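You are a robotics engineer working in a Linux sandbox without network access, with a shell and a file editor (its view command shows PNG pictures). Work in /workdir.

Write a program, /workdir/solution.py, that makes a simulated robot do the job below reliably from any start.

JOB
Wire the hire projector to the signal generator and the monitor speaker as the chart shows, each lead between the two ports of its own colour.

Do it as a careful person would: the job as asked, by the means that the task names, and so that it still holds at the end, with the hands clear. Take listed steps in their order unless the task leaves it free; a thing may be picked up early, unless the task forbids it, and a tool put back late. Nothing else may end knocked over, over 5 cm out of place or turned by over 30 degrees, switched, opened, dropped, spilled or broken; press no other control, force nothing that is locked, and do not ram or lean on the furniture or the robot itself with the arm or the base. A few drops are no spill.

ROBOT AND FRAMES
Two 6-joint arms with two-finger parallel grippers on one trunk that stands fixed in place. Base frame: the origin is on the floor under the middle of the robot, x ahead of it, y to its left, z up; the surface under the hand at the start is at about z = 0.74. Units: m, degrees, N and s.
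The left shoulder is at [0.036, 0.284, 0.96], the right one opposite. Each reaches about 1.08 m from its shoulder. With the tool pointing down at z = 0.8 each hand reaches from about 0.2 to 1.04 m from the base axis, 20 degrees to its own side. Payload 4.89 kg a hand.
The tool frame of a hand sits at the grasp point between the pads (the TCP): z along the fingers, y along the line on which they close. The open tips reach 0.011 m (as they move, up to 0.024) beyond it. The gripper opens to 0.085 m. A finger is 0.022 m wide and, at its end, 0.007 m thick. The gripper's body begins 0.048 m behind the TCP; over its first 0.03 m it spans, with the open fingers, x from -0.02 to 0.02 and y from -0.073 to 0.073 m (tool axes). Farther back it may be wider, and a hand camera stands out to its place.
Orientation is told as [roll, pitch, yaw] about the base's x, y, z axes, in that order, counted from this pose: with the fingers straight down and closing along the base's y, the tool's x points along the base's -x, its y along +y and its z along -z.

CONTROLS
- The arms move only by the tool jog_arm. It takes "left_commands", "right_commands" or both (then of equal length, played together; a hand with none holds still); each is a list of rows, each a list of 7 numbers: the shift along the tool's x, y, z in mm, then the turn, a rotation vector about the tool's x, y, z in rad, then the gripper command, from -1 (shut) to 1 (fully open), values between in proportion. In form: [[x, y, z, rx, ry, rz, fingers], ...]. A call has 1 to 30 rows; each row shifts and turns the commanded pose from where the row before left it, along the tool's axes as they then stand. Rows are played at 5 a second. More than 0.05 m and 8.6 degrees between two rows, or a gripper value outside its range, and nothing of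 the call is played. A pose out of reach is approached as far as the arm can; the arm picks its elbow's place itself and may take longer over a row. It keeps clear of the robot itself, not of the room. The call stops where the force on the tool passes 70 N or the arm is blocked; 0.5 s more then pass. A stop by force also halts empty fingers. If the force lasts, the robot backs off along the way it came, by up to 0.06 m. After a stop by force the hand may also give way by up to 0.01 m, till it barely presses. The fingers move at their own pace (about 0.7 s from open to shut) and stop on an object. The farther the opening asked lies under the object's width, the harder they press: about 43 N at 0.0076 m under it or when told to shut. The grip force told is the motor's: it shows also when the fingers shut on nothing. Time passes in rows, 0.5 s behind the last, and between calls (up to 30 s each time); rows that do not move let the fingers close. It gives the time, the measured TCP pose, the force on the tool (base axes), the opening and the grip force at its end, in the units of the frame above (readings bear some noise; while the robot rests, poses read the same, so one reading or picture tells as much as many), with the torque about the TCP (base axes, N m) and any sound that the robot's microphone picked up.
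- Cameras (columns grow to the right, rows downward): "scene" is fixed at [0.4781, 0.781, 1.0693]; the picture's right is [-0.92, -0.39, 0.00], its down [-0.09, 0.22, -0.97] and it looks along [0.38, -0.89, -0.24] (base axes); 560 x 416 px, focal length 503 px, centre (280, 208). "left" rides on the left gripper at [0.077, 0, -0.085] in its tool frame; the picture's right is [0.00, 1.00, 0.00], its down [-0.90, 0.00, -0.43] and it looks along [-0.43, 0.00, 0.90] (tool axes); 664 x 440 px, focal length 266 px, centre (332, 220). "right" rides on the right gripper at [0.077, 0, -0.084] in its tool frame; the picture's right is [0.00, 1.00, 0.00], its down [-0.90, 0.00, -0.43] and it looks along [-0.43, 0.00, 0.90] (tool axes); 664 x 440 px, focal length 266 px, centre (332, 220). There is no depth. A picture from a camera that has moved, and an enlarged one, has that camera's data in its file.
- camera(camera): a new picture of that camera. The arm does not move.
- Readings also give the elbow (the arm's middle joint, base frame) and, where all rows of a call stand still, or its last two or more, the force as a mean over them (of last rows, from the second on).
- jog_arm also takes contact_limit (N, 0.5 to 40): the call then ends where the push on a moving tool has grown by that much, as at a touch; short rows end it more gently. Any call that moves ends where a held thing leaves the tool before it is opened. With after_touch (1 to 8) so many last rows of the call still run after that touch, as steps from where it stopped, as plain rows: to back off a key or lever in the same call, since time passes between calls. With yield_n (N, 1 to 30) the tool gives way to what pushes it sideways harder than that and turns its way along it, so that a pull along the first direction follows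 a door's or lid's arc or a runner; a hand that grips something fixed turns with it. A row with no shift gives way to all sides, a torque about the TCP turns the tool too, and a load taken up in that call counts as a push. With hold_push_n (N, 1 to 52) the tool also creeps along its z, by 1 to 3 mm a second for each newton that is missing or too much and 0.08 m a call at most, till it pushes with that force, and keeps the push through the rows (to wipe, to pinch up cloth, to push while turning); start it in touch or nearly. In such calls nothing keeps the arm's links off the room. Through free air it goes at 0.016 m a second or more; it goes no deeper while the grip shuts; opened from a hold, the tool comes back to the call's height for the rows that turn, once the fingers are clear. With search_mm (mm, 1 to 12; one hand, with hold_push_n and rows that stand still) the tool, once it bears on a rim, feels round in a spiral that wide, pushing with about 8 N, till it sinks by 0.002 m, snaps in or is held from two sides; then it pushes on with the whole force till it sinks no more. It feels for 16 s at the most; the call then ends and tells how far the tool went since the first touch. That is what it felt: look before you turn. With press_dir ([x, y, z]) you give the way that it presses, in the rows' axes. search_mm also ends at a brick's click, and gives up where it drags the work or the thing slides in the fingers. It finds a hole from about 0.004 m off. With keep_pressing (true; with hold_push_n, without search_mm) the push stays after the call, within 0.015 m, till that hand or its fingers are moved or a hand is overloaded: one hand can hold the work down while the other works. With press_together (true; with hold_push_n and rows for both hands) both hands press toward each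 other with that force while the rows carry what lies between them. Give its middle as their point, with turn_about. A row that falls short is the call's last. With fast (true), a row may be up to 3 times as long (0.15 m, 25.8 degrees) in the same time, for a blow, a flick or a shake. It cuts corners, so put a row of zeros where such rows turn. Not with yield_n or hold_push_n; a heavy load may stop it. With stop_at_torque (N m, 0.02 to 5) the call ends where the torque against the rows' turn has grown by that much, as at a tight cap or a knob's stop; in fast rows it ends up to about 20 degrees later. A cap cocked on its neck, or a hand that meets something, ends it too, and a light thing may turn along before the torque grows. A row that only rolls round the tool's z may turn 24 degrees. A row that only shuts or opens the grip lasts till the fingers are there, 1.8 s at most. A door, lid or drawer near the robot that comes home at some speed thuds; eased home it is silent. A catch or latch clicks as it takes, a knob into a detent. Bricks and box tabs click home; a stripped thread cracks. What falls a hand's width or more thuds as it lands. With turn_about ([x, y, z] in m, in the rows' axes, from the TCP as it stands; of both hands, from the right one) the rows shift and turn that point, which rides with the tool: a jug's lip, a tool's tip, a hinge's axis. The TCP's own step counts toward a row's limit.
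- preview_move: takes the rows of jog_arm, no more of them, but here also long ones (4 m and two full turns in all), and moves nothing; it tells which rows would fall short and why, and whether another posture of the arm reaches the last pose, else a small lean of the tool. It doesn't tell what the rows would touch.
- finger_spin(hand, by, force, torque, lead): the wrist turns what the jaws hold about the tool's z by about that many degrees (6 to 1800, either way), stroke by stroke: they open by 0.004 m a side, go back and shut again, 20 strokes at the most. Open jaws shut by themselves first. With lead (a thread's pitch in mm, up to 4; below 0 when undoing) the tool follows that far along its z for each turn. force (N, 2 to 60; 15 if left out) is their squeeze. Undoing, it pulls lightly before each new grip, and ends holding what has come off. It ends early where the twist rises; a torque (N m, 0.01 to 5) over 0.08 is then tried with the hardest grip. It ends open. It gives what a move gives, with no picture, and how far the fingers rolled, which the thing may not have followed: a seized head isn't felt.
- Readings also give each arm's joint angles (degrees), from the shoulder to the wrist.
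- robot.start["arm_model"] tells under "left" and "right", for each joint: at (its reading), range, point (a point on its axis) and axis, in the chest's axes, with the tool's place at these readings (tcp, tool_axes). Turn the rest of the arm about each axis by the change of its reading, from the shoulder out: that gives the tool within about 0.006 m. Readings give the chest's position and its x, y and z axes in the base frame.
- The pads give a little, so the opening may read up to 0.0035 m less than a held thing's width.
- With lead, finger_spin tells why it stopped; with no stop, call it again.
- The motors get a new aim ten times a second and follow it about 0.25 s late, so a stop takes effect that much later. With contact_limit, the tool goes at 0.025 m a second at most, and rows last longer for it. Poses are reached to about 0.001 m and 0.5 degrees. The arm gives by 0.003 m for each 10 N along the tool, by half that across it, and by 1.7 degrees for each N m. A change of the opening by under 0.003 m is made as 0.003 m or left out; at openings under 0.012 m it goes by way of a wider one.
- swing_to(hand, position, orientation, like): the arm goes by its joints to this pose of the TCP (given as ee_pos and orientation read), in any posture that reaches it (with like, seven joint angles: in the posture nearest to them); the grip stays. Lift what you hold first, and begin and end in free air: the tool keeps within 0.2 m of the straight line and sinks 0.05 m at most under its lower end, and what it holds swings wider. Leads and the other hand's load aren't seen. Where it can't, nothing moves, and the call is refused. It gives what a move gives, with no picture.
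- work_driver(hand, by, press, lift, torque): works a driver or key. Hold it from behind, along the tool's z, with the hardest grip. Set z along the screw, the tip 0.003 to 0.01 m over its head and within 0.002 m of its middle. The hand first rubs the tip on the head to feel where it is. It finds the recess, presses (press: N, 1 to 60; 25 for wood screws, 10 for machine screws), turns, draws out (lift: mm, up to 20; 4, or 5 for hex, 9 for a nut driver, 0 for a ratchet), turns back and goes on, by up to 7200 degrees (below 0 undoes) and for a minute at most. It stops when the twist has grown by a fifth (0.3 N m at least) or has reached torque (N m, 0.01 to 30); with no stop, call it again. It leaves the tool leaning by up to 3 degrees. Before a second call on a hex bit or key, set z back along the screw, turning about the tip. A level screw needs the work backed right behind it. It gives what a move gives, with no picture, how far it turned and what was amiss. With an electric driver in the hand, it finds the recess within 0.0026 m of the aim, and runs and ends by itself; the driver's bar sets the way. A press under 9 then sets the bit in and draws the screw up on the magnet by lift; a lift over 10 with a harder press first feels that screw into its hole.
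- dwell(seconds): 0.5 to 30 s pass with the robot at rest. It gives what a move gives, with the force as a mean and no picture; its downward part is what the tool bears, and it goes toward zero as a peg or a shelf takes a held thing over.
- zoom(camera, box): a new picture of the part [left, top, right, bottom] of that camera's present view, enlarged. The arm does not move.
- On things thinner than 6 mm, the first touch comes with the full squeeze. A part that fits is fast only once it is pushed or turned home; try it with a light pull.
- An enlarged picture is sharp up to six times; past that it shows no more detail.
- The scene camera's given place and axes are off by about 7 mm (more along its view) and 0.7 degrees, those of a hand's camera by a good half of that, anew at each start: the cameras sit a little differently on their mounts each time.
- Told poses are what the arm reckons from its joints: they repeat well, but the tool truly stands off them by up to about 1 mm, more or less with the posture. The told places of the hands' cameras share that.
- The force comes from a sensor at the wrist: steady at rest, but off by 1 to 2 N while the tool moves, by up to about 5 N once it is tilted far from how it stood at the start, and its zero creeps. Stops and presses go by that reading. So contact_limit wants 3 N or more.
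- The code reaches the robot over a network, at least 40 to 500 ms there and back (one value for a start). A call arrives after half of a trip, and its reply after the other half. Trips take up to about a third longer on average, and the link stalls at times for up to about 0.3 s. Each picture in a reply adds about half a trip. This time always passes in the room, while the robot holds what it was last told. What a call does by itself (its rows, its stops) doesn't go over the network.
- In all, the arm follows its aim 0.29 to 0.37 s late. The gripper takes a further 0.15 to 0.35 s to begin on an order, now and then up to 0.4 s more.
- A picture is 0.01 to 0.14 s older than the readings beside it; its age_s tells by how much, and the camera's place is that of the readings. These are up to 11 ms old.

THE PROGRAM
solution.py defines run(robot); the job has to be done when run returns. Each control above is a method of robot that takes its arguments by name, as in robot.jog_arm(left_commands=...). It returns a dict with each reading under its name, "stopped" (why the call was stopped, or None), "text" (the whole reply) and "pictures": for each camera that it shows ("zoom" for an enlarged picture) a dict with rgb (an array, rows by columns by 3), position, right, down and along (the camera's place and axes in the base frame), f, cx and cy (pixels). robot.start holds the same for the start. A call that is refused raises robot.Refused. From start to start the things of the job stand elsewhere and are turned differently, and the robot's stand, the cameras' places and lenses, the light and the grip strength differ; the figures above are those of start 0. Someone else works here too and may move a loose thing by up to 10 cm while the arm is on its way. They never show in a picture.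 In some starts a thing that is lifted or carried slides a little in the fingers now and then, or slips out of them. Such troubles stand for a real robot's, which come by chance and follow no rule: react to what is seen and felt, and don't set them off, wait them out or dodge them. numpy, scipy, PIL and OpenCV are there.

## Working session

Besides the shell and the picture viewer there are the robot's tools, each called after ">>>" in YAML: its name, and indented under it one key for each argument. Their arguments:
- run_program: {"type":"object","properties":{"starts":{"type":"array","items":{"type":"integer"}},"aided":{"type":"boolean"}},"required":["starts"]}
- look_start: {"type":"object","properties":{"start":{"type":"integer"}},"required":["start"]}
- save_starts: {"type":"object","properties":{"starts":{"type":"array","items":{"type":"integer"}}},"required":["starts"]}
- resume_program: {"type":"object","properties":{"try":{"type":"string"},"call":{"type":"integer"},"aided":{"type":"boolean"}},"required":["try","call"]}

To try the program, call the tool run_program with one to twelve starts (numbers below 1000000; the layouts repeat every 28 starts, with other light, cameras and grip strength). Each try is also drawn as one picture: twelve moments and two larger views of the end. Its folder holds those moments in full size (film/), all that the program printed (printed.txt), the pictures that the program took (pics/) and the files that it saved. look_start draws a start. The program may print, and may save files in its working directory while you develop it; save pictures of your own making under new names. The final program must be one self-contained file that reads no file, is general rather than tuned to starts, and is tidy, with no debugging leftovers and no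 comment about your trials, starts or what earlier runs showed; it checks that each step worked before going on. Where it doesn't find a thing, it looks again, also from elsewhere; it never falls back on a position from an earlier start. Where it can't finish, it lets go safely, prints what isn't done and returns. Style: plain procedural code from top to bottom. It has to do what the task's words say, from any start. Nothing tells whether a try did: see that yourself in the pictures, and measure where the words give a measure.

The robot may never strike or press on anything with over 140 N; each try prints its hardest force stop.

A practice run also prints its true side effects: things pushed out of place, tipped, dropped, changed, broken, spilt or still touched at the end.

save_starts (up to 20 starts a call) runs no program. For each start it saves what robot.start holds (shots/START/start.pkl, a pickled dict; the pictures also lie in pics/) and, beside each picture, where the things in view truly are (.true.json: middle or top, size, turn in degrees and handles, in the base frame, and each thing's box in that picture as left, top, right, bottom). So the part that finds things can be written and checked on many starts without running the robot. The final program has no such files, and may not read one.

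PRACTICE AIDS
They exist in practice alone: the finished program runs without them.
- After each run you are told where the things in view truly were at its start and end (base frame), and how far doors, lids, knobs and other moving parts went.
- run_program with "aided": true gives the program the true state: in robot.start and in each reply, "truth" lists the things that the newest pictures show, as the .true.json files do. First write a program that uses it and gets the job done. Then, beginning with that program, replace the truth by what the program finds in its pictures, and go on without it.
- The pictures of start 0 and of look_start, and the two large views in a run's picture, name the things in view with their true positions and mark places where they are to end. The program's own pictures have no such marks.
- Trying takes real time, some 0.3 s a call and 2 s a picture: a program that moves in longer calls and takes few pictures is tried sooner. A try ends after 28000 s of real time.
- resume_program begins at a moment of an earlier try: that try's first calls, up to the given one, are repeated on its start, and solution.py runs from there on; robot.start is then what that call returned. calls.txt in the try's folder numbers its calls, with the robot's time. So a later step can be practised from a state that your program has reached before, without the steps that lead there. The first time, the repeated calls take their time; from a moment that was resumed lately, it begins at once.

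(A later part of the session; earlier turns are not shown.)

>>> run_program:
  starts: [28,29,30,31,32,33,34,35,36,37,38,39]

```text
start 28: the program ran to its end; ended at 65 s after 51 calls; force stops 0; side effects: none; picture: runs/009_start28/film.png
truly, at the start (base frame, m): green lead middle [0.698, 0.072, 0.743]; green plug middle [0.817, 0.09, 0.746], turned -96.0 degrees; green plug middle [0.811, 0.031, 0.746], turned -96.0 degrees; blue lead middle [0.624, 0.27, 0.743]; blue plug middle [0.742, 0.289, 0.746], turned -95.0 degrees; blue plug middle [0.737, 0.229, 0.746], turned -95.0 degrees; red lead middle [0.694, -0.135, 0.743]; red plug middle [0.814, -0.113, 0.746], turned -93.0 degrees; red plug middle [0.807, -0.171, 0.746], turned -92.0 degrees; black lead middle [0.688, 0.2, 0.743]; black plug middle [0.81, 0.199, 0.746], turned -117.0 degrees; black plug middle [0.783, 0.146, 0.746], turned -117.0 degrees; white lead middle [0.702, -0.226, 0.743]; white plug middle [0.819, -0.223, 0.746], turned -101.0 degrees; white plug middle [0.813, -0.272, 0.746], turned -105.0 degrees; orange lead middle [0.696, -0.452, 0.743]
truly, at the end (base frame, m): green lead middle [0.698, 0.072, 0.743]; green plug middle [0.817, 0.09, 0.746], turned -96.0 degrees; green plug middle [0.811, 0.031, 0.746], turned -96.0 degrees; blue lead middle [0.624, 0.27, 0.743]; blue plug middle [0.742, 0.289, 0.746], turned -95.0 degrees; blue plug middle [0.737, 0.229, 0.746], turned -95.0 degrees; red lead middle [0.694, -0.135, 0.743]; red plug middle [0.814, -0.113, 0.746], turned -93.0 degrees; red plug middle [0.807, -0.171, 0.746], turned -92.0 degrees; black lead middle [0.688, 0.2, 0.743]; black plug middle [0.81, 0.199, 0.746], turned -117.0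 degrees; black plug middle [0.783, 0.146, 0.746], turned -117.0 degrees; white lead middle [0.702, -0.226, 0.743]; white plug middle [0.819, -0.223, 0.746], turned -101.0 degrees; white plug middle [0.813, -0.272, 0.746], turned -105.0 degrees; orange lead middle [0.696, -0.452, 0.743]

start 29: the program ran to its end; ended at 54 s after 51 calls; force stops 0; side effects: none; picture: runs/009_start29/film.png
truly, at the start (base frame, m): green lead middle [0.714, 0.051, 0.743]; green plug middle [0.833, 0.037, 0.746], turned -111.0 degrees; green plug middle [0.812, -0.019, 0.746], turned -111.0 degrees; blue lead middle [0.649, 0.305, 0.743]; blue plug middle [0.768, 0.291, 0.746], turned -111.0 degrees; blue plug middle [0.747, 0.235, 0.746], turned -111.0 degrees; red lead middle [0.684, -0.092, 0.743]; red plug middle [0.803, -0.107, 0.746], turned -112.0 degrees; red plug middle [0.781, -0.163, 0.746], turned -112.0 degrees; black lead middle [0.696, 0.19, 0.743]; black plug middle [0.814, 0.197, 0.746], turned -101.0 degrees; black plug middle [0.802, 0.138, 0.746], turned -101.0 degrees; white lead middle [0.705, -0.281, 0.744]; white plug middle [0.819, -0.249, 0.746], turned -92.0 degrees; white plug middle [0.817, -0.309, 0.746], turned -92.0 degrees; orange lead middle [0.631, -0.282, 0.743]
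truly, at the end (base frame, m): green lead middle [0.714, 0.051, 0.743]; green plug middle [0.833, 0.037, 0.746], turned -111.0 degrees; green plug middle [0.812, -0.019, 0.746], turned -111.0 degrees; blue lead middle [0.649, 0.305, 0.743]; blue plug middle [0.768, 0.291, 0.746], turned -111.0 degrees; blue plug middle [0.747, 0.235, 0.746], turned -111.0 degrees; red lead middle [0.684, -0.092, 0.743]; red plug middle [0.803, -0.107, 0.746], turned -112.0 degrees; red plug middle [0.781, -0.163, 0.746], turned -112.0 degrees; black lead middle [0.696, 0.19, 0.743]; black plug middle [0.814, 0.197, 0.746], turned -101.0 degrees; black plug middle [0.802, 0.138, 0.746], turned -101.0 degrees; white lead middle [0.705, -0.281, 0.744]; white plug middle [0.819, -0.249, 0.746], turned -92.0 degrees; white plug middle [0.817, -0.309, 0.746], turned -92.0 degrees; orange lead middle [0.631, -0.282, 0.743]

start 30: the program ran to its end; ended at 63 s after 51 calls; force stops 0; side effects: none; picture: runs/009_start30/film.png
truly, at the start (base frame, m): green lead middle [0.699, 0.063, 0.743]; green plug middle [0.816, 0.041, 0.746], turned -112.0 degrees; green plug middle [0.792, -0.015, 0.746], turned -117.0 degrees; blue lead middle [0.667, 0.331, 0.743]; blue plug middle [0.787, 0.323, 0.746], turned -108.0 degrees; blue plug middle [0.768, 0.266, 0.746], turned -108.0 degrees; red lead middle [0.695, -0.135, 0.744]; red plug middle [0.799, -0.072, 0.746], turned -70.0 degrees; red plug middle [0.813, -0.128, 0.746], turned -77.0 degrees; black lead middle [0.671, 0.157, 0.743]; black plug middle [0.785, 0.188, 0.746], turned -79.0 degrees; black plug middle [0.783, 0.135, 0.746], turned -88.0 degrees; white lead middle [0.705, -0.201, 0.743];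 white plug middle [0.817, -0.247, 0.746], turned -125.0 degrees; white plug middle [0.779, -0.293, 0.746], turned -124.0 degrees; orange lead middle [0.693, -0.457, 0.743]
truly, at the end (base frame, m): green lead middle [0.699, 0.063, 0.743]; green plug middle [0.816, 0.041, 0.746], turned -112.0 degrees; green plug middle [0.792, -0.015, 0.746], turned -117.0 degrees; blue lead middle [0.667, 0.331, 0.743]; blue plug middle [0.787, 0.323, 0.746], turned -108.0 degrees; blue plug middle [0.768, 0.266, 0.746], turned -108.0 degrees; red lead middle [0.695, -0.135, 0.744]; red plug middle [0.799, -0.072, 0.746], turned -70.0 degrees; red plug middle [0.813, -0.128, 0.746], turned -77.0 degrees; black lead middle [0.671, 0.157, 0.743]; black plug middle [0.785, 0.188, 0.746], turned -79.0 degrees; black plug middle [0.783, 0.135, 0.746], turned -88.0 degrees; white lead middle [0.705, -0.201, 0.743]; white plug middle [0.817, -0.247, 0.746], turned -125.0 degrees; white plug middle [0.779, -0.293, 0.746], turned -124.0 degrees; orange lead middle [0.693, -0.457, 0.743]

start 31: the program ran to its end; ended at 71 s after 51 calls; force stops 0; side effects: none; picture: runs/009_start31/film.png
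truly, at the start (base frame, m): green lead middle [0.69, -0.003, 0.744]; green plug middle [0.809, 0.009, 0.746], turned -94.0 degrees; green plug middle [0.8, -0.049, 0.746], turned -99.0 degrees; blue lead middle [0.659, 0.18, 0.743]; blue plug middle [0.76, 0.245, 0.746], turned -72.0 degrees; blue plug middle [0.779, 0.188, 0.746], turned -72.0 degrees; red lead middle [0.704, -0.184, 0.743]; red plug middle [0.815, -0.137, 0.746], turned -82.0 degrees; red plug middle [0.824, -0.197, 0.746], turned -82.0 degrees; black lead middle [0.672, 0.05, 0.744]; black plug middle [0.756, 0.134, 0.746], turned -62.0 degrees; black plug middle [0.785, 0.08, 0.746], turned -59.0 degrees; white lead middle [0.635, -0.28, 0.743]; white plug middle [0.742, -0.224, 0.746], turned -77.0 degrees; white plug middle [0.755, -0.283, 0.746], turned -77.0 degrees; orange lead middle [0.686, -0.36, 0.743]
truly, at the end (base frame, m): green lead middle [0.69, -0.003, 0.744]; green plug middle [0.809, 0.009, 0.746], turned -94.0 degrees; green plug middle [0.8, -0.049, 0.746], turned -99.0 degrees; blue lead middle [0.659, 0.18, 0.743]; blue plug middle [0.76, 0.245, 0.746], turned -72.0 degrees; blue plug middle [0.779, 0.188, 0.746], turned -72.0 degrees; red lead middle [0.704, -0.184, 0.743]; red plug middle [0.815, -0.137, 0.746], turned -82.0 degrees; red plug middle [0.824, -0.197, 0.746], turned -82.0 degrees; black lead middle [0.672, 0.05, 0.744]; black plug middle [0.756, 0.134, 0.746], turned -62.0 degrees; black plug middle [0.785, 0.08, 0.746], turned -59.0 degrees; white lead middle [0.635, -0.28, 0.743]; white plug middle [0.742, -0.224, 0.746], turned -77.0 degrees; white plug middle [0.755, -0.283, 0.746], turned -77.0 degrees; orange lead middle [0.686, -0.36, 0.743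]

start 32: the program ran to its end; ended at 52 s after 51 calls; force stops 0; side effects: none; picture: runs/009_start32/film.png
truly, at the start (base frame, m): green lead middle [0.716, 0.019, 0.743]; green plug middle [0.822, 0.075, 0.746], turned -77.0 degrees; green plug middle [0.836, 0.017, 0.746], turned -77.0 degrees; blue lead middle [0.69, 0.249, 0.743]; blue plug middle [0.781, 0.327, 0.746], turned -64.0 degrees; blue plug middle [0.808, 0.273, 0.746], turned -64.0 degrees; red lead middle [0.67, -0.073, 0.743]; red plug middle [0.79, -0.07, 0.746], turned -103.0 degrees; red plug middle [0.777, -0.129, 0.746], turned -103.0 degrees; black lead middle [0.642, 0.038, 0.744]; black plug middle [0.719, 0.128, 0.746], turned -56.0 degrees; black plug middle [0.753, 0.078, 0.746], turned -54.0 degrees; white lead middle [0.697, -0.204, 0.743]; white plug middle [0.815, -0.225, 0.746], turned -115.0 degrees; white plug middle [0.789, -0.28, 0.746], turned -115.0 degrees; orange lead middle [0.849, -0.372, 0.743]
truly, at the end (base frame, m): green lead middle [0.716, 0.019, 0.743]; green plug middle [0.822, 0.075, 0.746], turned -77.0 degrees; green plug middle [0.836, 0.017, 0.746], turned -77.0 degrees; blue lead middle [0.69, 0.249, 0.743]; blue plug middle [0.781, 0.327, 0.746], turned -64.0 degrees; blue plug middle [0.808, 0.273, 0.746], turned -64.0 degrees; red lead middle [0.67, -0.073, 0.743]; red plug middle [0.79, -0.07, 0.746], turned -103.0 degrees; red plug middle [0.777, -0.129, 0.746], turned -103.0 degrees; black lead middle [0.642, 0.038, 0.744]; black plug middle [0.719, 0.128, 0.746], turned -56.0 degrees; black plug middle [0.753, 0.078, 0.746], turned -54.0 degrees; white lead middle [0.697, -0.204, 0.743]; white plug middle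 [0.815, -0.225, 0.746], turned -115.0 degrees; white plug middle [0.789, -0.28, 0.746], turned -115.0 degrees; orange lead middle [0.849, -0.372, 0.743]

start 33: the program ran to its end; ended at 56 s after 51 calls; force stops 0; side effects: none; picture: runs/009_start33/film.png
truly, at the start (base frame, m): green lead middle [0.715, 0.01, 0.743]; green plug middle [0.835, 0.011, 0.746], turned -104.0 degrees; green plug middle [0.821, -0.048, 0.746], turned -104.0 degrees; blue lead middle [0.685, 0.279, 0.743]; blue plug middle [0.805, 0.28, 0.746], turned -104.0 degrees; blue plug middle [0.79, 0.222, 0.746], turned -104.0 degrees; red lead middle [0.697, -0.13, 0.743]; red plug middle [0.815, -0.111, 0.746], turned -95.0 degrees; red plug middle [0.81, -0.171, 0.746], turned -95.0 degrees; black lead middle [0.712, 0.116, 0.743]; black plug middle [0.828, 0.14, 0.746], turned -93.0 degrees; black plug middle [0.824, 0.081, 0.746], turned -93.0 degrees; white lead middle [0.663, -0.208, 0.743]; white plug middle [0.781, -0.228, 0.746], turned -114.0 degrees; white plug middle [0.756, -0.283, 0.746], turned -114.0 degrees; orange lead middle [0.687, -0.41, 0.743]
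truly, at the end (base frame, m): green lead middle [0.715, 0.01, 0.743]; green plug middle [0.835, 0.011, 0.746], turned -104.0 degrees; green plug middle [0.821, -0.048, 0.746], turned -104.0 degrees; blue lead middle [0.685, 0.279, 0.743]; blue plug middle [0.805, 0.28, 0.746], turned -104.0 degrees; blue plug middle [0.79, 0.222, 0.746], turned -104.0 degrees; red lead middle [0.697, -0.13, 0.743]; red plug middle [0.815, -0.111, 0.746], turned -95.0 degrees; red plug middle [0.81, -0.171, 0.746], turned -95.0 degrees; black lead middle [0.712, 0.116, 0.743]; black plug middle [0.828, 0.14, 0.746], turned -93.0 degrees; black plug middle [0.824, 0.081, 0.746], turned -93.0 degrees; white lead middle [0.663, -0.208, 0.743]; white plug middle [0.781, -0.228, 0.746], turned -114.0 degrees; white plug middle [0.756, -0.283, 0.746], turned -114.0 degrees; orange lead middle [0.687, -0.41, 0.743]

start 34: the program ran to its end; ended at 63 s after 59 calls; force stops 0; side effects: none; picture: runs/009_start34/film.png
truly, at the start (base frame, m): green lead middle [0.663, -0.102, 0.744]; green plug middle [0.754, -0.026, 0.746], turned -67.0 degrees; green plug middle [0.781, -0.076, 0.746], turned -69.0 degrees; blue lead middle [0.711, 0.264, 0.743]; blue plug middle [0.831, 0.25, 0.746], turned -111.0 degrees; blue plug middle [0.809, 0.194, 0.746], turned -111.0 degrees; red lead middle [0.696, -0.123, 0.744]; red plug middle [0.814, -0.146, 0.746], turned -116.0 degrees; red plug middle [0.789, -0.2, 0.746], turned -117.0 degrees; black lead middle [0.689, 0.061, 0.743]; black plug middle [0.801, 0.098, 0.746], turned -87.0 degrees; black plug middle [0.804, 0.038, 0.746], turned -87.0 degrees; white lead middle [0.685, -0.289, 0.743]; white plug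 middle [0.798, -0.25, 0.746], turned -86.0 degrees; white plug middle [0.803, -0.31, 0.746], turned -86.0 degrees; orange lead middle [0.707, -0.388, 0.743]
truly, at the end (base frame, m): green lead middle [0.663, -0.102, 0.744]; green plug middle [0.754, -0.026, 0.746], turned -67.0 degrees; green plug middle [0.781, -0.076, 0.746], turned -69.0 degrees; blue lead middle [0.711, 0.264, 0.743]; blue plug middle [0.831, 0.25, 0.746], turned -111.0 degrees; blue plug middle [0.809, 0.194, 0.746], turned -111.0 degrees; red lead middle [0.696, -0.123, 0.744]; red plug middle [0.814, -0.146, 0.746], turned -116.0 degrees; red plug middle [0.789, -0.2, 0.746], turned -117.0 degrees; black lead middle [0.689, 0.061, 0.743]; black plug middle [0.801, 0.098, 0.746], turned -87.0 degrees; black plug middle [0.804, 0.038, 0.746], turned -87.0 degrees; white lead middle [0.685, -0.289, 0.743]; white plug middle [0.798, -0.25, 0.746], turned -86.0 degrees; white plug middle [0.803, -0.31, 0.746], turned -86.0 degrees; orange lead middle [0.707, -0.388, 0.743]

start 35: the program ran to its end; ended at 57 s after 51 calls; force stops 0; side effects: none; picture: runs/009_start35/film.png
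truly, at the start (base frame, m): green lead middle [0.714, 0.025, 0.743]; green plug middle [0.829, 0.06, 0.746], turned -88.0 degrees; green plug middle [0.831, 0.0, 0.746], turned -88.0 degrees; blue lead middle [0.614, 0.253, 0.743]; blue plug middle [0.724, 0.303, 0.746], turned -80.0 degrees; blue plug middle [0.734, 0.245, 0.746], turned -81.0 degrees; red lead middle [0.693, -0.117, 0.743]; red plug middle [0.807, -0.084, 0.746], turned -93.0 degrees; red plug middle [0.812, -0.144, 0.746], turned -88.0 degrees; black lead middle [0.693, 0.203, 0.743]; black plug middle [0.8, 0.155, 0.746], turned -129.0 degrees; black plug middle [0.762, 0.108, 0.746], turned -129.0 degrees; white lead middle [0.621, -0.125, 0.744]; white plug middle [0.739, -0.114, 0.746], turned -96.0 degrees; white plug middle [0.733, -0.169, 0.746], turned -95.0 degrees; orange lead middle [0.66, -0.44, 0.743]
truly, at the end (base frame, m): green lead middle [0.714, 0.025, 0.743]; green plug middle [0.829, 0.06, 0.746], turned -88.0 degrees; green plug middle [0.831, 0.0, 0.746], turned -88.0 degrees; blue lead middle [0.614, 0.253, 0.743]; blue plug middle [0.724, 0.303, 0.746], turned -80.0 degrees; blue plug middle [0.734, 0.245, 0.746], turned -81.0 degrees; red lead middle [0.693, -0.117, 0.743]; red plug middle [0.807, -0.084, 0.746], turned -93.0 degrees; red plug middle [0.812, -0.144, 0.746], turned -88.0 degrees; black lead middle [0.693, 0.203, 0.743]; black plug middle [0.8, 0.155, 0.746], turned -129.0 degrees; black plug middle [0.762, 0.108, 0.746], turned -129.0 degrees; white lead middle [0.621, -0.125, 0.744]; white plug middle [0.739, -0.114, 0.746], turned -96.0 degrees; white plug middle [0.733, -0.169, 0.746], turned -95.0 degrees; orange lead middle [0.66, -0.44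, 0.743]

start 36: the program ran to its end; ended at 67 s after 51 calls; force stops 0; side effects: none; picture: runs/009_start36/film.png
truly, at the start (base frame, m): green lead middle [0.695, -0.091, 0.743]; green plug middle [0.797, -0.028, 0.746], turned -73.0 degrees; green plug middle [0.814, -0.085, 0.746], turned -73.0 degrees; blue lead middle [0.645, 0.149, 0.743]; blue plug middle [0.752, 0.205, 0.746], turned -76.0 degrees; blue plug middle [0.766, 0.147, 0.746], turned -76.0 degrees; red lead middle [0.71, -0.177, 0.743]; red plug middle [0.829, -0.158, 0.746], turned -95.0 degrees; red plug middle [0.824, -0.217, 0.746], turned -95.0 degrees; black lead middle [0.698, 0.052, 0.743]; black plug middle [0.809, 0.092, 0.746], turned -85.0 degrees; black plug middle [0.814, 0.032, 0.746], turned -85.0 degrees; white lead middle [0.637, -0.281, 0.744]; white plug middle [0.752, -0.237, 0.746], turned -81.0 degrees; white plug middle [0.753, -0.3, 0.746], turned -87.0 degrees; orange lead middle [0.677, -0.363, 0.743]
truly, at the end (base frame, m): green lead middle [0.695, -0.091, 0.743]; green plug middle [0.797, -0.028, 0.746], turned -73.0 degrees; green plug middle [0.814, -0.085, 0.746], turned -73.0 degrees; blue lead middle [0.645, 0.149, 0.743]; blue plug middle [0.752, 0.205, 0.746], turned -76.0 degrees; blue plug middle [0.766, 0.147, 0.746], turned -76.0 degrees; red lead middle [0.71, -0.177, 0.743]; red plug middle [0.829, -0.158, 0.746], turned -95.0 degrees; red plug middle [0.824, -0.217, 0.746], turned -95.0 degrees; black lead middle [0.698, 0.052, 0.743]; black plug middle [0.809, 0.092, 0.746], turned -85.0 degrees; black plug middle [0.814, 0.032, 0.746], turned -85.0 degrees; white lead middle [0.637, -0.281, 0.744]; white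 plug middle [0.752, -0.237, 0.746], turned -81.0 degrees; white plug middle [0.753, -0.3, 0.746], turned -87.0 degrees; orange lead middle [0.677, -0.363, 0.743]

start 37: the program ran to its end; ended at 73 s after 51 calls; force stops 0; side effects: none; picture: runs/009_start37/film.png
truly, at the start (base frame, m): green lead middle [0.712, -0.023, 0.743]; green plug middle [0.825, -0.041, 0.746], turned -113.0 degrees; green plug middle [0.812, -0.099, 0.746], turned -115.0 degrees; blue lead middle [0.635, 0.147, 0.743]; blue plug middle [0.742, 0.202, 0.746], turned -77.0 degrees; blue plug middle [0.755, 0.144, 0.746], turned -77.0 degrees; red lead middle [0.669, -0.151, 0.743]; red plug middle [0.789, -0.143, 0.746], turned -101.0 degrees; red plug middle [0.777, -0.202, 0.746], turned -101.0 degrees; black lead middle [0.697, 0.09, 0.745]; black plug middle [0.821, 0.066, 0.746], turned -104.0 degrees; black plug middle [0.775, 0.012, 0.746], turned -115.0 degrees; white lead middle [0.675, -0.399, 0.743]; white plug middle [0.759, -0.313, 0.746], turned -59.0 degrees; white plug middle [0.79, -0.365, 0.746], turned -59.0 degrees; orange lead middle [0.644, -0.493, 0.743]
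truly, at the end (base frame, m): green lead middle [0.712, -0.023, 0.743]; green plug middle [0.825, -0.041, 0.746], turned -113.0 degrees; green plug middle [0.812, -0.099, 0.746], turned -115.0 degrees; blue lead middle [0.635, 0.147, 0.743]; blue plug middle [0.742, 0.202, 0.746], turned -77.0 degrees; blue plug middle [0.755, 0.144, 0.746], turned -77.0 degrees; red lead middle [0.669, -0.151, 0.743]; red plug middle [0.789, -0.143, 0.746], turned -101.0 degrees; red plug middle [0.777, -0.202, 0.746], turned -101.0 degrees; black lead middle [0.697, 0.09, 0.745]; black plug middle [0.821, 0.066, 0.746], turned -104.0 degrees; black plug middle [0.775, 0.012, 0.746], turned -115.0 degrees; white lead middle [0.675, -0.399, 0.743]; white plug middle [0.759, -0.313, 0.746], turned -59.0 degrees; white plug middle [0.79, -0.365, 0.746], turned -59.0 degrees; orange lead middle [0.644, -0.493, 0.743]

start 38: the program ran to its end; ended at 55 s after 51 calls; force stops 0; side effects: none; picture: runs/009_start38/film.png
truly, at the start (base frame, m): green lead middle [0.72, 0.021, 0.743]; green plug middle [0.807, 0.104, 0.746], turned -61.0 degrees; green plug middle [0.836, 0.051, 0.746], turned -61.0 degrees; blue lead middle [0.707, 0.358, 0.743]; blue plug middle [0.818, 0.403, 0.746], turned -83.0 degrees; blue plug middle [0.826, 0.343, 0.746], turned -83.0 degrees; red lead middle [0.68, -0.129, 0.744]; red plug middle [0.784, -0.062, 0.746], turned -72.0 degrees; red plug middle [0.797, -0.122, 0.746], turned -69.0 degrees; black lead middle [0.703, 0.134, 0.743]; black plug middle [0.787, 0.216, 0.746], turned -61.0 degrees; black plug middle [0.816, 0.164, 0.746], turned -61.0 degrees; white lead middle [0.675, -0.19, 0.744]; white plug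 middle [0.789, -0.164, 0.746], turned -91.0 degrees; white plug middle [0.793, -0.221, 0.746], turned -92.0 degrees; orange lead middle [0.769, -0.442, 0.743]
truly, at the end (base frame, m): green lead middle [0.72, 0.021, 0.743]; green plug middle [0.807, 0.104, 0.746], turned -61.0 degrees; green plug middle [0.836, 0.051, 0.746], turned -61.0 degrees; blue lead middle [0.707, 0.358, 0.743]; blue plug middle [0.818, 0.403, 0.746], turned -83.0 degrees; blue plug middle [0.826, 0.343, 0.746], turned -83.0 degrees; red lead middle [0.68, -0.129, 0.744]; red plug middle [0.784, -0.062, 0.746], turned -72.0 degrees; red plug middle [0.797, -0.122, 0.746], turned -69.0 degrees; black lead middle [0.703, 0.134, 0.743]; black plug middle [0.787, 0.216, 0.746], turned -61.0 degrees; black plug middle [0.816, 0.164, 0.746], turned -61.0 degrees; white lead middle [0.675, -0.19, 0.744]; white plug middle [0.789, -0.164, 0.746], turned -91.0 degrees; white plug middle [0.793, -0.221, 0.746], turned -92.0 degrees; orange lead middle [0.769, -0.442, 0.743]

start 39: the program ran to its end; ended at 63 s after 51 calls; force stops 0; side effects: none; picture: runs/009_start39/film.png
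truly, at the start (base frame, m): green lead middle [0.722, -0.021, 0.743]; green plug middle [0.838, 0.009, 0.746], turned -90.0 degrees; green plug middle [0.837, -0.051, 0.746], turned -90.0 degrees; blue lead middle [0.673, 0.271, 0.743]; blue plug middle [0.776, 0.333, 0.746], turned -71.0 degrees; blue plug middle [0.793, 0.276, 0.746], turned -75.0 degrees; red lead middle [0.696, -0.16, 0.743]; red plug middle [0.795, -0.093, 0.746], turned -70.0 degrees; red plug middle [0.816, -0.149, 0.746], turned -70.0 degrees; black lead middle [0.694, 0.177, 0.743]; black plug middle [0.807, 0.15, 0.746], turned -118.0 degrees; black plug middle [0.781, 0.096, 0.746], turned -119.0 degrees; white lead middle [0.676, -0.26, 0.743]; white plug middle [0.777, -0.195, 0.746], turned -72.0 degrees; white plug middle [0.796, -0.252, 0.746], turned -72.0 degrees; orange lead middle [0.66, -0.4, 0.743]
truly, at the end (base frame, m): green lead middle [0.722, -0.021, 0.743]; green plug middle [0.838, 0.009, 0.746], turned -90.0 degrees; green plug middle [0.837, -0.051, 0.746], turned -90.0 degrees; blue lead middle [0.673, 0.271, 0.743]; blue plug middle [0.776, 0.333, 0.746], turned -71.0 degrees; blue plug middle [0.793, 0.276, 0.746], turned -75.0 degrees; red lead middle [0.696, -0.16, 0.743]; red plug middle [0.795, -0.093, 0.746], turned -70.0 degrees; red plug middle [0.816, -0.149, 0.746], turned -70.0 degrees; black lead middle [0.694, 0.177, 0.743]; black plug middle [0.807, 0.15, 0.746], turned -118.0 degrees; black plug middle [0.781, 0.096, 0.746], turned -119.0 degrees; white lead middle [0.676, -0.26, 0.743]; white plug middle [0.777, -0.195, 0.746], turned -72.0 degrees; white plug middle [0.796, -0.252, 0.746], turned -72.0 degrees; orange lead middle [0.66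, -0.4, 0.743]
```

>>> run_program:
  starts: [40,41,42,43,44,45,46,47,48,49,50,51]

```text
start 40: the program ran to its end; ended at 54 s after 51 calls; force stops 0; side effects: none; picture: runs/010_start40/film.png
truly, at the start (base frame, m): green lead middle [0.687, -0.041, 0.743]; green plug middle [0.787, 0.027, 0.746], turned -70.0 degrees; green plug middle [0.807, -0.03, 0.746], turned -70.0 degrees; blue lead middle [0.647, 0.268, 0.743]; blue plug middle [0.767, 0.261, 0.746], turned -108.0 degrees; blue plug middle [0.749, 0.204, 0.746], turned -108.0 degrees; red lead middle [0.716, -0.185, 0.744]; red plug middle [0.797, -0.095, 0.746], turned -58.0 degrees; red plug middle [0.83, -0.145, 0.746], turned -57.0 degrees; black lead middle [0.664, 0.111, 0.743]; black plug middle [0.779, 0.138, 0.746], turned -92.0 degrees; black plug middle [0.777, 0.078, 0.746], turned -92.0 degrees; white lead middle [0.688, -0.19, 0.745]; white plug middle [0.807, -0.208, 0.746], turned -113.0 degrees; white plug middle [0.782, -0.264, 0.746], turned -115.0 degrees; orange lead middle [0.653, -0.343, 0.743]
truly, at the end (base frame, m): green lead middle [0.687, -0.041, 0.743]; green plug middle [0.787, 0.027, 0.746], turned -70.0 degrees; green plug middle [0.807, -0.03, 0.746], turned -70.0 degrees; blue lead middle [0.647, 0.268, 0.743]; blue plug middle [0.767, 0.261, 0.746], turned -108.0 degrees; blue plug middle [0.749, 0.204, 0.746], turned -108.0 degrees; red lead middle [0.716, -0.185, 0.744]; red plug middle [0.797, -0.095, 0.746], turned -58.0 degrees; red plug middle [0.83, -0.145, 0.746], turned -57.0 degrees; black lead middle [0.664, 0.111, 0.743]; black plug middle [0.779, 0.138, 0.746], turned -92.0 degrees; black plug middle [0.777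, 0.078, 0.746], turned -92.0 degrees; white lead middle [0.688, -0.19, 0.745]; white plug middle [0.807, -0.208, 0.746], turned -113.0 degrees; white plug middle [0.782, -0.264, 0.746], turned -115.0 degrees; orange lead middle [0.653, -0.343, 0.743]

start 41: the program ran to its end; ended at 51 s after 51 calls; force stops 0; side effects: none; picture: runs/010_start41/film.png
truly, at the start (base frame, m): green lead middle [0.659, -0.013, 0.743]; green plug middle [0.767, 0.04, 0.746], turned -78.0 degrees; green plug middle [0.78, -0.019, 0.746], turned -78.0 degrees; blue lead middle [0.662, 0.313, 0.743]; blue plug middle [0.78, 0.335, 0.746], turned -94.0 degrees; blue plug middle [0.776, 0.275, 0.746], turned -94.0 degrees; red lead middle [0.68, -0.096, 0.743]; red plug middle [0.8, -0.085, 0.746], turned -100.0 degrees; red plug middle [0.789, -0.144, 0.746], turned -100.0 degrees; black lead middle [0.718, 0.137, 0.743]; black plug middle [0.835, 0.153, 0.746], turned -97.0 degrees; black plug middle [0.827, 0.093, 0.746], turned -97.0 degrees; white lead middle [0.709, -0.3, 0.743]; white plug middle [0.807, -0.23, 0.746], turned -69.0 degrees; white plug middle [0.829, -0.286, 0.746], turned -69.0 degrees; orange lead middle [0.683, -0.397, 0.743]
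truly, at the end (base frame, m): green lead middle [0.659, -0.013, 0.743]; green plug middle [0.767, 0.04, 0.746], turned -78.0 degrees; green plug middle [0.78, -0.019, 0.746], turned -78.0 degrees; blue lead middle [0.662, 0.313, 0.743]; blue plug middle [0.78, 0.335, 0.746], turned -94.0 degrees; blue plug middle [0.776, 0.275, 0.746], turned -94.0 degrees; red lead middle [0.68, -0.096, 0.743]; red plug middle [0.8, -0.085, 0.746], turned -100.0 degrees; red plug middle [0.789, -0.144, 0.746], turned -100.0 degrees; black lead middle [0.718, 0.137, 0.743]; black plug middle [0.835, 0.153, 0.746], turned -97.0 degrees; black plug middle [0.827, 0.093, 0.746], turned -97.0 degrees; white lead middle [0.709, -0.3, 0.743]; white plug middle [0.807, -0.23, 0.746], turned -69.0 degrees; white plug middle [0.829, -0.286, 0.746], turned -69.0 degrees; orange lead middle [0.683, -0.397, 0.743]

start 42: the program ran to its end; ended at 53 s after 51 calls; force stops 0; side effects: none; picture: runs/010_start42/film.png
truly, at the start (base frame, m): green lead middle [0.715, 0.079, 0.743]; green plug middle [0.834, 0.058, 0.746], turned -115.0 degrees; green plug middle [0.808, 0.004, 0.746], turned -115.0 degrees; blue lead middle [0.683, 0.254, 0.744]; blue plug middle [0.802, 0.291, 0.746], turned -86.0 degrees; blue plug middle [0.796, 0.232, 0.746], turned -85.0 degrees; red lead middle [0.677, -0.149, 0.743]; red plug middle [0.785, -0.095, 0.746], turned -78.0 degrees; red plug middle [0.797, -0.154, 0.746], turned -78.0 degrees; black lead middle [0.663, 0.198, 0.744]; black plug middle [0.779, 0.187, 0.746], turned -108.0 degrees; black plug middle [0.76, 0.132, 0.746], turned -110.0 degrees; white lead middle [0.665, -0.266, 0.743]; white plug middle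 [0.776, -0.234, 0.746], turned -94.0 degrees; white plug middle [0.786, -0.295, 0.746], turned -89.0 degrees; orange lead middle [0.589, -0.287, 0.742]
truly, at the end (base frame, m): green lead middle [0.715, 0.079, 0.743]; green plug middle [0.834, 0.058, 0.746], turned -115.0 degrees; green plug middle [0.808, 0.004, 0.746], turned -115.0 degrees; blue lead middle [0.683, 0.254, 0.744]; blue plug middle [0.802, 0.291, 0.746], turned -86.0 degrees; blue plug middle [0.796, 0.232, 0.746], turned -85.0 degrees; red lead middle [0.677, -0.149, 0.743]; red plug middle [0.785, -0.095, 0.746], turned -78.0 degrees; red plug middle [0.797, -0.154, 0.746], turned -78.0 degrees; black lead middle [0.663, 0.198, 0.744]; black plug middle [0.779, 0.187, 0.746], turned -108.0 degrees; black plug middle [0.76, 0.132, 0.746], turned -110.0 degrees; white lead middle [0.665, -0.266, 0.743]; white plug middle [0.776, -0.234, 0.746], turned -94.0 degrees; white plug middle [0.786, -0.295, 0.746], turned -89.0 degrees; orange lead middle [0.589, -0.287, 0.742]

start 43: the program ran to its end; ended at 72 s after 51 calls; force stops 0; side effects: none; picture: runs/010_start43/film.png
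truly, at the start (base frame, m): green lead middle [0.708, 0.097, 0.743]; green plug middle [0.828, 0.083, 0.746], turned -111.0 degrees; green plug middle [0.806, 0.027, 0.746], turned -111.0 degrees; blue lead middle [0.686, 0.315, 0.743]; blue plug middle [0.803, 0.341, 0.746], turned -92.0 degrees; blue plug middle [0.801, 0.281, 0.746], turned -92.0 degrees; red lead middle [0.686, -0.056, 0.743]; red plug middle [0.804, -0.077, 0.746], turned -115.0 degrees; red plug middle [0.779, -0.132, 0.746], turned -115.0 degrees; black lead middle [0.691, 0.194, 0.743]; black plug middle [0.809, 0.192, 0.746], turned -106.0 degrees; black plug middle [0.792, 0.135, 0.746], turned -106.0 degrees; white lead middle [0.628, -0.226, 0.743]; white plug middle [0.739, -0.181, 0.746], turned -82.0 degrees; white plug middle [0.747, -0.24, 0.746], turned -82.0 degrees; orange lead middle [0.637, -0.426, 0.743]
truly, at the end (base frame, m): green lead middle [0.708, 0.097, 0.743]; green plug middle [0.828, 0.083, 0.746], turned -111.0 degrees; green plug middle [0.806, 0.027, 0.746], turned -111.0 degrees; blue lead middle [0.686, 0.315, 0.743]; blue plug middle [0.803, 0.341, 0.746], turned -92.0 degrees; blue plug middle [0.801, 0.281, 0.746], turned -92.0 degrees; red lead middle [0.686, -0.056, 0.743]; red plug middle [0.804, -0.077, 0.746], turned -115.0 degrees; red plug middle [0.779, -0.132, 0.746], turned -115.0 degrees; black lead middle [0.691, 0.194, 0.743]; black plug middle [0.809, 0.192, 0.746], turned -106.0 degrees; black plug middle [0.792, 0.135, 0.746], turned -106.0 degrees; white lead middle [0.628, -0.226, 0.743]; white plug middle [0.739, -0.181, 0.746], turned -82.0 degrees; white plug middle [0.747, -0.24, 0.746], turned -82.0 degrees; orange lead middle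 [0.637, -0.426, 0.743]

start 44: the program ran to its end; ended at 62 s after 51 calls; force stops 0; side effects: none; picture: runs/010_start44/film.png
truly, at the start (base frame, m): green lead middle [0.711, 0.112, 0.743]; green plug middle [0.829, 0.135, 0.746], turned -93.0 degrees; green plug middle [0.826, 0.075, 0.746], turned -93.0 degrees; blue lead middle [0.62, 0.322, 0.742]; blue plug middle [0.722, 0.385, 0.746], turned -73.0 degrees; blue plug middle [0.74, 0.328, 0.746], turned -73.0 degrees; red lead middle [0.662, 0.021, 0.743]; red plug middle [0.782, 0.028, 0.746], turned -101.0 degrees; red plug middle [0.77, -0.031, 0.746], turned -101.0 degrees; black lead middle [0.7, 0.256, 0.743]; black plug middle [0.812, 0.291, 0.746], turned -87.0 degrees; black plug middle [0.815, 0.231, 0.746], turned -87.0 degrees; white lead middle [0.711, -0.164, 0.743]; white plug middle [0.83, -0.148, 0.746], turned -97.0 degrees; white plug middle [0.822, -0.208, 0.746], turned -97.0 degrees; orange lead middle [0.683, -0.338, 0.743]
truly, at the end (base frame, m): green lead middle [0.711, 0.112, 0.743]; green plug middle [0.829, 0.135, 0.746], turned -93.0 degrees; green plug middle [0.826, 0.075, 0.746], turned -93.0 degrees; blue lead middle [0.62, 0.322, 0.742]; blue plug middle [0.722, 0.385, 0.746], turned -73.0 degrees; blue plug middle [0.74, 0.328, 0.746], turned -73.0 degrees; red lead middle [0.662, 0.021, 0.743]; red plug middle [0.782, 0.028, 0.746], turned -101.0 degrees; red plug middle [0.77, -0.031, 0.746], turned -101.0 degrees; black lead middle [0.7, 0.256, 0.743]; black plug middle [0.812, 0.291, 0.746], turned -87.0 degrees; black plug middle [0.815, 0.231, 0.746], turned -87.0 degrees; white lead middle [0.711, -0.164, 0.743];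 white plug middle [0.83, -0.148, 0.746], turned -97.0 degrees; white plug middle [0.822, -0.208, 0.746], turned -97.0 degrees; orange lead middle [0.683, -0.338, 0.743]

start 45: the program ran to its end; ended at 59 s after 51 calls; force stops 0; side effects: none; picture: runs/010_start45/film.png
truly, at the start (base frame, m): green lead middle [0.688, -0.046, 0.743]; green plug middle [0.782, 0.028, 0.746], turned -66.0 degrees; green plug middle [0.806, -0.027, 0.746], turned -66.0 degrees; blue lead middle [0.68, 0.28, 0.743]; blue plug middle [0.786, 0.336, 0.746], turned -77.0 degrees; blue plug middle [0.8, 0.278, 0.746], turned -77.0 degrees; red lead middle [0.711, -0.148, 0.743]; red plug middle [0.819, -0.094, 0.746], turned -81.0 degrees; red plug middle [0.83, -0.153, 0.746], turned -77.0 degrees; black lead middle [0.68, 0.155, 0.743]; black plug middle [0.796, 0.174, 0.746], turned -96.0 degrees; black plug middle [0.79, 0.114, 0.746], turned -96.0 degrees; white lead middle [0.66, -0.172, 0.744]; white plug middle [0.782, -0.204, 0.746], turned -112.0 degrees; white plug middle [0.732, -0.265, 0.746], turned -127.0 degrees; orange lead middle [0.592, -0.334, 0.74]
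truly, at the end (base frame, m): green lead middle [0.688, -0.046, 0.743]; green plug middle [0.782, 0.028, 0.746], turned -66.0 degrees; green plug middle [0.806, -0.027, 0.746], turned -66.0 degrees; blue lead middle [0.68, 0.28, 0.743]; blue plug middle [0.786, 0.336, 0.746], turned -77.0 degrees; blue plug middle [0.8, 0.278, 0.746], turned -77.0 degrees; red lead middle [0.711, -0.148, 0.743]; red plug middle [0.819, -0.094, 0.746], turned -81.0 degrees; red plug middle [0.83, -0.153, 0.746], turned -77.0 degrees; black lead middle [0.68, 0.155, 0.743]; black plug middle [0.796, 0.174, 0.746], turned -96.0 degrees; black plug middle [0.79, 0.114, 0.746], turned -96.0 degrees; white lead middle [0.66, -0.172, 0.744]; white plug middle [0.782, -0.204, 0.746], turned -112.0 degrees; white plug middle [0.732, -0.265, 0.746], turned -127.0 degrees; orange lead middle [0.592, -0.334, 0.74]

start 46: the program ran to its end; ended at 63 s after 51 calls; force stops 0; side effects: none; picture: runs/010_start46/film.png
truly, at the start (base frame, m): green lead middle [0.693, 0.051, 0.743]; green plug middle [0.804, 0.094, 0.746], turned -84.0 degrees; green plug middle [0.813, 0.034, 0.746], turned -84.0 degrees; blue lead middle [0.632, 0.238, 0.743]; blue plug middle [0.751, 0.247, 0.746], turned -100.0 degrees; blue plug middle [0.741, 0.188, 0.746], turned -100.0 degrees; red lead middle [0.689, -0.075, 0.743]; red plug middle [0.808, -0.054, 0.746], turned -94.0 degrees; red plug middle [0.803, -0.114, 0.746], turned -94.0 degrees; black lead middle [0.621, 0.087, 0.744]; black plug middle [0.73, 0.131, 0.746], turned -83.0 degrees; black plug middle [0.738, 0.071, 0.746], turned -82.0 degrees; white lead middle [0.683, -0.216, 0.743]; white plug middle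 [0.781, -0.186, 0.746], turned -67.0 degrees; white plug middle [0.805, -0.242, 0.746], turned -67.0 degrees; orange lead middle [0.614, -0.265, 0.742]
truly, at the end (base frame, m): green lead middle [0.693, 0.051, 0.743]; green plug middle [0.804, 0.094, 0.746], turned -84.0 degrees; green plug middle [0.813, 0.034, 0.746], turned -84.0 degrees; blue lead middle [0.632, 0.238, 0.743]; blue plug middle [0.751, 0.247, 0.746], turned -100.0 degrees; blue plug middle [0.741, 0.188, 0.746], turned -100.0 degrees; red lead middle [0.689, -0.075, 0.743]; red plug middle [0.808, -0.054, 0.746], turned -94.0 degrees; red plug middle [0.803, -0.114, 0.746], turned -94.0 degrees; black lead middle [0.621, 0.087, 0.744]; black plug middle [0.73, 0.131, 0.746], turned -83.0 degrees; black plug middle [0.738, 0.071, 0.746], turned -82.0 degrees; white lead middle [0.683, -0.216, 0.743]; white plug middle [0.781, -0.186, 0.746], turned -67.0 degrees; white plug middle [0.805, -0.242, 0.746], turned -67.0 degrees; orange lead middle [0.614, -0.265, 0.742]

start 47: the program ran to its end; ended at 56 s after 51 calls; force stops 0; side effects: none; picture: runs/010_start47/film.png
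truly, at the start (base frame, m): green lead middle [0.686, -0.049, 0.743]; green plug middle [0.8, -0.012, 0.746], turned -86.0 degrees; green plug middle [0.804, -0.072, 0.746], turned -86.0 degrees; blue lead middle [0.682, 0.223, 0.743]; blue plug middle [0.8, 0.249, 0.746], turned -92.0 degrees; blue plug middle [0.797, 0.189, 0.746], turned -92.0 degrees; red lead middle [0.686, -0.218, 0.743]; red plug middle [0.785, -0.15, 0.746], turned -67.0 degrees; red plug middle [0.807, -0.206, 0.746], turned -70.0 degrees; black lead middle [0.634, 0.061, 0.743]; black plug middle [0.741, 0.11, 0.746], turned -80.0 degrees; black plug middle [0.751, 0.051, 0.746], turned -80.0 degrees; white lead middle [0.698, -0.351, 0.745]; white plug middle [0.803, -0.296, 0.746], turned 121.0 degrees; white plug middle [0.807, -0.356, 0.746], turned 82.0 degrees; orange lead middle [0.791, -0.436, 0.743]
truly, at the end (base frame, m): green lead middle [0.686, -0.049, 0.743]; green plug middle [0.8, -0.012, 0.746], turned -86.0 degrees; green plug middle [0.804, -0.072, 0.746], turned -86.0 degrees; blue lead middle [0.682, 0.223, 0.743]; blue plug middle [0.8, 0.249, 0.746], turned -92.0 degrees; blue plug middle [0.797, 0.189, 0.746], turned -92.0 degrees; red lead middle [0.686, -0.218, 0.743]; red plug middle [0.785, -0.15, 0.746], turned -67.0 degrees; red plug middle [0.807, -0.206, 0.746], turned -70.0 degrees; black lead middle [0.634, 0.061, 0.743]; black plug middle [0.741, 0.11, 0.746], turned -80.0 degrees; black plug middle [0.751, 0.051, 0.746], turned -80.0 degrees; white lead middle [0.698, -0.351, 0.745]; white plug middle [0.803, -0.296, 0.746], turned 121.0 degrees; white plug middle [0.807, -0.356, 0.746], turned 82.0 degrees; orange lead middle [0.791, -0.436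, 0.743]

start 48: the program ran to its end; ended at 58 s after 51 calls; force stops 0; side effects: none; picture: runs/010_start48/film.png
truly, at the start (base frame, m): green lead middle [0.718, 0.153, 0.744]; green plug middle [0.837, 0.172, 0.746], turned -96.0 degrees; green plug middle [0.831, 0.112, 0.746], turned -96.0 degrees; blue lead middle [0.639, 0.385, 0.743]; blue plug middle [0.757, 0.407, 0.746], turned -94.0 degrees; blue plug middle [0.753, 0.347, 0.746], turned -94.0 degrees; red lead middle [0.675, -0.051, 0.744]; red plug middle [0.767, 0.027, 0.746], turned -64.0 degrees; red plug middle [0.793, -0.027, 0.746], turned -66.0 degrees; black lead middle [0.692, 0.215, 0.744]; black plug middle [0.791, 0.278, 0.746], turned -69.0 degrees; black plug middle [0.807, 0.226, 0.746], turned -72.0 degrees; white lead middle [0.687, -0.124, 0.744]; white plug middle [0.806, -0.141, 0.746], turned -114.0 degrees; white plug middle [0.781, -0.196, 0.746], turned -114.0 degrees; orange lead middle [0.632, -0.257, 0.743]
truly, at the end (base frame, m): green lead middle [0.718, 0.153, 0.744]; green plug middle [0.837, 0.172, 0.746], turned -96.0 degrees; green plug middle [0.831, 0.112, 0.746], turned -96.0 degrees; blue lead middle [0.639, 0.385, 0.743]; blue plug middle [0.757, 0.407, 0.746], turned -94.0 degrees; blue plug middle [0.753, 0.347, 0.746], turned -94.0 degrees; red lead middle [0.675, -0.051, 0.744]; red plug middle [0.767, 0.027, 0.746], turned -64.0 degrees; red plug middle [0.793, -0.027, 0.746], turned -66.0 degrees; black lead middle [0.692, 0.215, 0.744]; black plug middle [0.791, 0.278, 0.746], turned -69.0 degrees; black plug middle [0.807, 0.226, 0.746], turned -72.0 degrees; white lead middle [0.687, -0.124, 0.744]; white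 plug middle [0.806, -0.141, 0.746], turned -114.0 degrees; white plug middle [0.781, -0.196, 0.746], turned -114.0 degrees; orange lead middle [0.632, -0.257, 0.743]

start 49: the program ran to its end; ended at 55 s after 51 calls; force stops 0; side effects: none; picture: runs/010_start49/film.png
truly, at the start (base frame, m): green lead middle [0.676, 0.084, 0.743]; green plug middle [0.796, 0.086, 0.746], turned -104.0 degrees; green plug middle [0.781, 0.027, 0.746], turned -104.0 degrees; blue lead middle [0.675, 0.317, 0.743]; blue plug middle [0.794, 0.335, 0.746], turned -96.0 degrees; blue plug middle [0.788, 0.275, 0.746], turned -96.0 degrees; red lead middle [0.703, -0.043, 0.743]; red plug middle [0.822, -0.029, 0.746], turned -98.0 degrees; red plug middle [0.815, -0.088, 0.746], turned -98.0 degrees; black lead middle [0.644, 0.203, 0.743]; black plug middle [0.761, 0.195, 0.746], turned -109.0 degrees; black plug middle [0.742, 0.138, 0.746], turned -109.0 degrees; white lead middle [0.678, -0.213, 0.743]; white plug middle [0.769, -0.135, 0.746], turned -64.0 degrees; white plug middle [0.796, -0.189, 0.746], turned -64.0 degrees; orange lead middle [0.654, -0.383, 0.743]
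truly, at the end (base frame, m): green lead middle [0.676, 0.084, 0.743]; green plug middle [0.796, 0.086, 0.746], turned -104.0 degrees; green plug middle [0.781, 0.027, 0.746], turned -104.0 degrees; blue lead middle [0.675, 0.317, 0.743]; blue plug middle [0.794, 0.335, 0.746], turned -96.0 degrees; blue plug middle [0.788, 0.275, 0.746], turned -96.0 degrees; red lead middle [0.703, -0.043, 0.743]; red plug middle [0.822, -0.029, 0.746], turned -98.0 degrees; red plug middle [0.815, -0.088, 0.746], turned -98.0 degrees; black lead middle [0.644, 0.203, 0.743]; black plug middle [0.761, 0.195, 0.746], turned -109.0 degrees; black plug middle [0.742, 0.138, 0.746], turned -109.0 degrees; white lead middle [0.678, -0.213, 0.743]; white plug middle [0.769, -0.135, 0.746], turned -64.0 degrees; white plug middle [0.796, -0.189, 0.746], turned -64.0 degrees; orange lead middle [0.654, -0.383, 0.743]

start 50: the program ran to its end; ended at 85 s after 51 calls; force stops 0; side effects: none; picture: runs/010_start50/film.png
truly, at the start (base frame, m): green lead middle [0.677, -0.126, 0.743]; green plug middle [0.792, -0.092, 0.746], turned -88.0 degrees; green plug middle [0.794, -0.152, 0.746], turned -88.0 degrees; blue lead middle [0.596, 0.041, 0.741]; blue plug middle [0.695, 0.109, 0.746], turned -70.0 degrees; blue plug middle [0.715, 0.053, 0.746], turned -70.0 degrees; red lead middle [0.687, -0.276, 0.743]; red plug middle [0.795, -0.222, 0.746], turned -78.0 degrees; red plug middle [0.807, -0.28, 0.746], turned -78.0 degrees; black lead middle [0.682, 0.026, 0.744]; black plug middle [0.788, 0.059, 0.746], turned -82.0 degrees; black plug middle [0.797, -0.001, 0.746], turned -81.0 degrees; white lead middle [0.674, -0.367, 0.743]; white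 plug middle [0.786, -0.326, 0.746], turned -84.0 degrees; white plug middle [0.792, -0.386, 0.746], turned -84.0 degrees; orange lead middle [0.798, -0.559, 0.743]
truly, at the end (base frame, m): green lead middle [0.677, -0.126, 0.743]; green plug middle [0.792, -0.092, 0.746], turned -88.0 degrees; green plug middle [0.794, -0.152, 0.746], turned -88.0 degrees; blue lead middle [0.596, 0.041, 0.741]; blue plug middle [0.695, 0.109, 0.746], turned -70.0 degrees; blue plug middle [0.715, 0.053, 0.746], turned -70.0 degrees; red lead middle [0.687, -0.276, 0.743]; red plug middle [0.795, -0.222, 0.746], turned -78.0 degrees; red plug middle [0.807, -0.28, 0.746], turned -78.0 degrees; black lead middle [0.682, 0.026, 0.744]; black plug middle [0.788, 0.059, 0.746], turned -82.0 degrees; black plug middle [0.797, -0.001, 0.746], turned -81.0 degrees; white lead middle [0.674, -0.367, 0.743]; white plug middle [0.786, -0.326, 0.746], turned -84.0 degrees; white plug middle [0.792, -0.386, 0.746], turned -84.0 degrees; orange lead middle [0.798, -0.559, 0.743]

start 51: the program ran to its end; ended at 76 s after 51 calls; force stops 0; side effects: none; picture: runs/010_start51/film.png
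truly, at the start (base frame, m): green lead middle [0.712, 0.028, 0.743]; green plug middle [0.83, 0.054, 0.746], turned -92.0 degrees; green plug middle [0.827, -0.006, 0.746], turned -92.0 degrees; blue lead middle [0.693, 0.265, 0.743]; blue plug middle [0.81, 0.293, 0.746], turned -91.0 degrees; blue plug middle [0.808, 0.233, 0.746], turned -91.0 degrees; red lead middle [0.702, -0.057, 0.743]; red plug middle [0.821, -0.068, 0.746], turned -109.0 degrees; red plug middle [0.801, -0.124, 0.746], turned -109.0 degrees; black lead middle [0.711, 0.157, 0.743]; black plug middle [0.828, 0.152, 0.746], turned -107.0 degrees; black plug middle [0.81, 0.095, 0.746], turned -107.0 degrees; white lead middle [0.642, -0.241, 0.743]; white plug middle [0.749, -0.186, 0.746], turned -77.0 degrees; white plug middle [0.762, -0.245, 0.746], turned -77.0 degrees; orange lead middle [0.691, -0.358, 0.743]
truly, at the end (base frame, m): green lead middle [0.712, 0.028, 0.743]; green plug middle [0.83, 0.054, 0.746], turned -92.0 degrees; green plug middle [0.827, -0.006, 0.746], turned -92.0 degrees; blue lead middle [0.693, 0.265, 0.743]; blue plug middle [0.81, 0.293, 0.746], turned -91.0 degrees; blue plug middle [0.808, 0.233, 0.746], turned -91.0 degrees; red lead middle [0.702, -0.057, 0.743]; red plug middle [0.821, -0.068, 0.746], turned -109.0 degrees; red plug middle [0.801, -0.124, 0.746], turned -109.0 degrees; black lead middle [0.711, 0.157, 0.743]; black plug middle [0.828, 0.152, 0.746], turned -107.0 degrees; black plug middle [0.81, 0.095, 0.746], turned -107.0 degrees; white lead middle [0.642, -0.241, 0.743]; white plug middle [0.749, -0.186, 0.746], turned -77.0 degrees; white plug middle [0.762, -0.245, 0.746], turned -77.0 degrees; orange lead middle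 [0.691, -0.358, 0.743]
```

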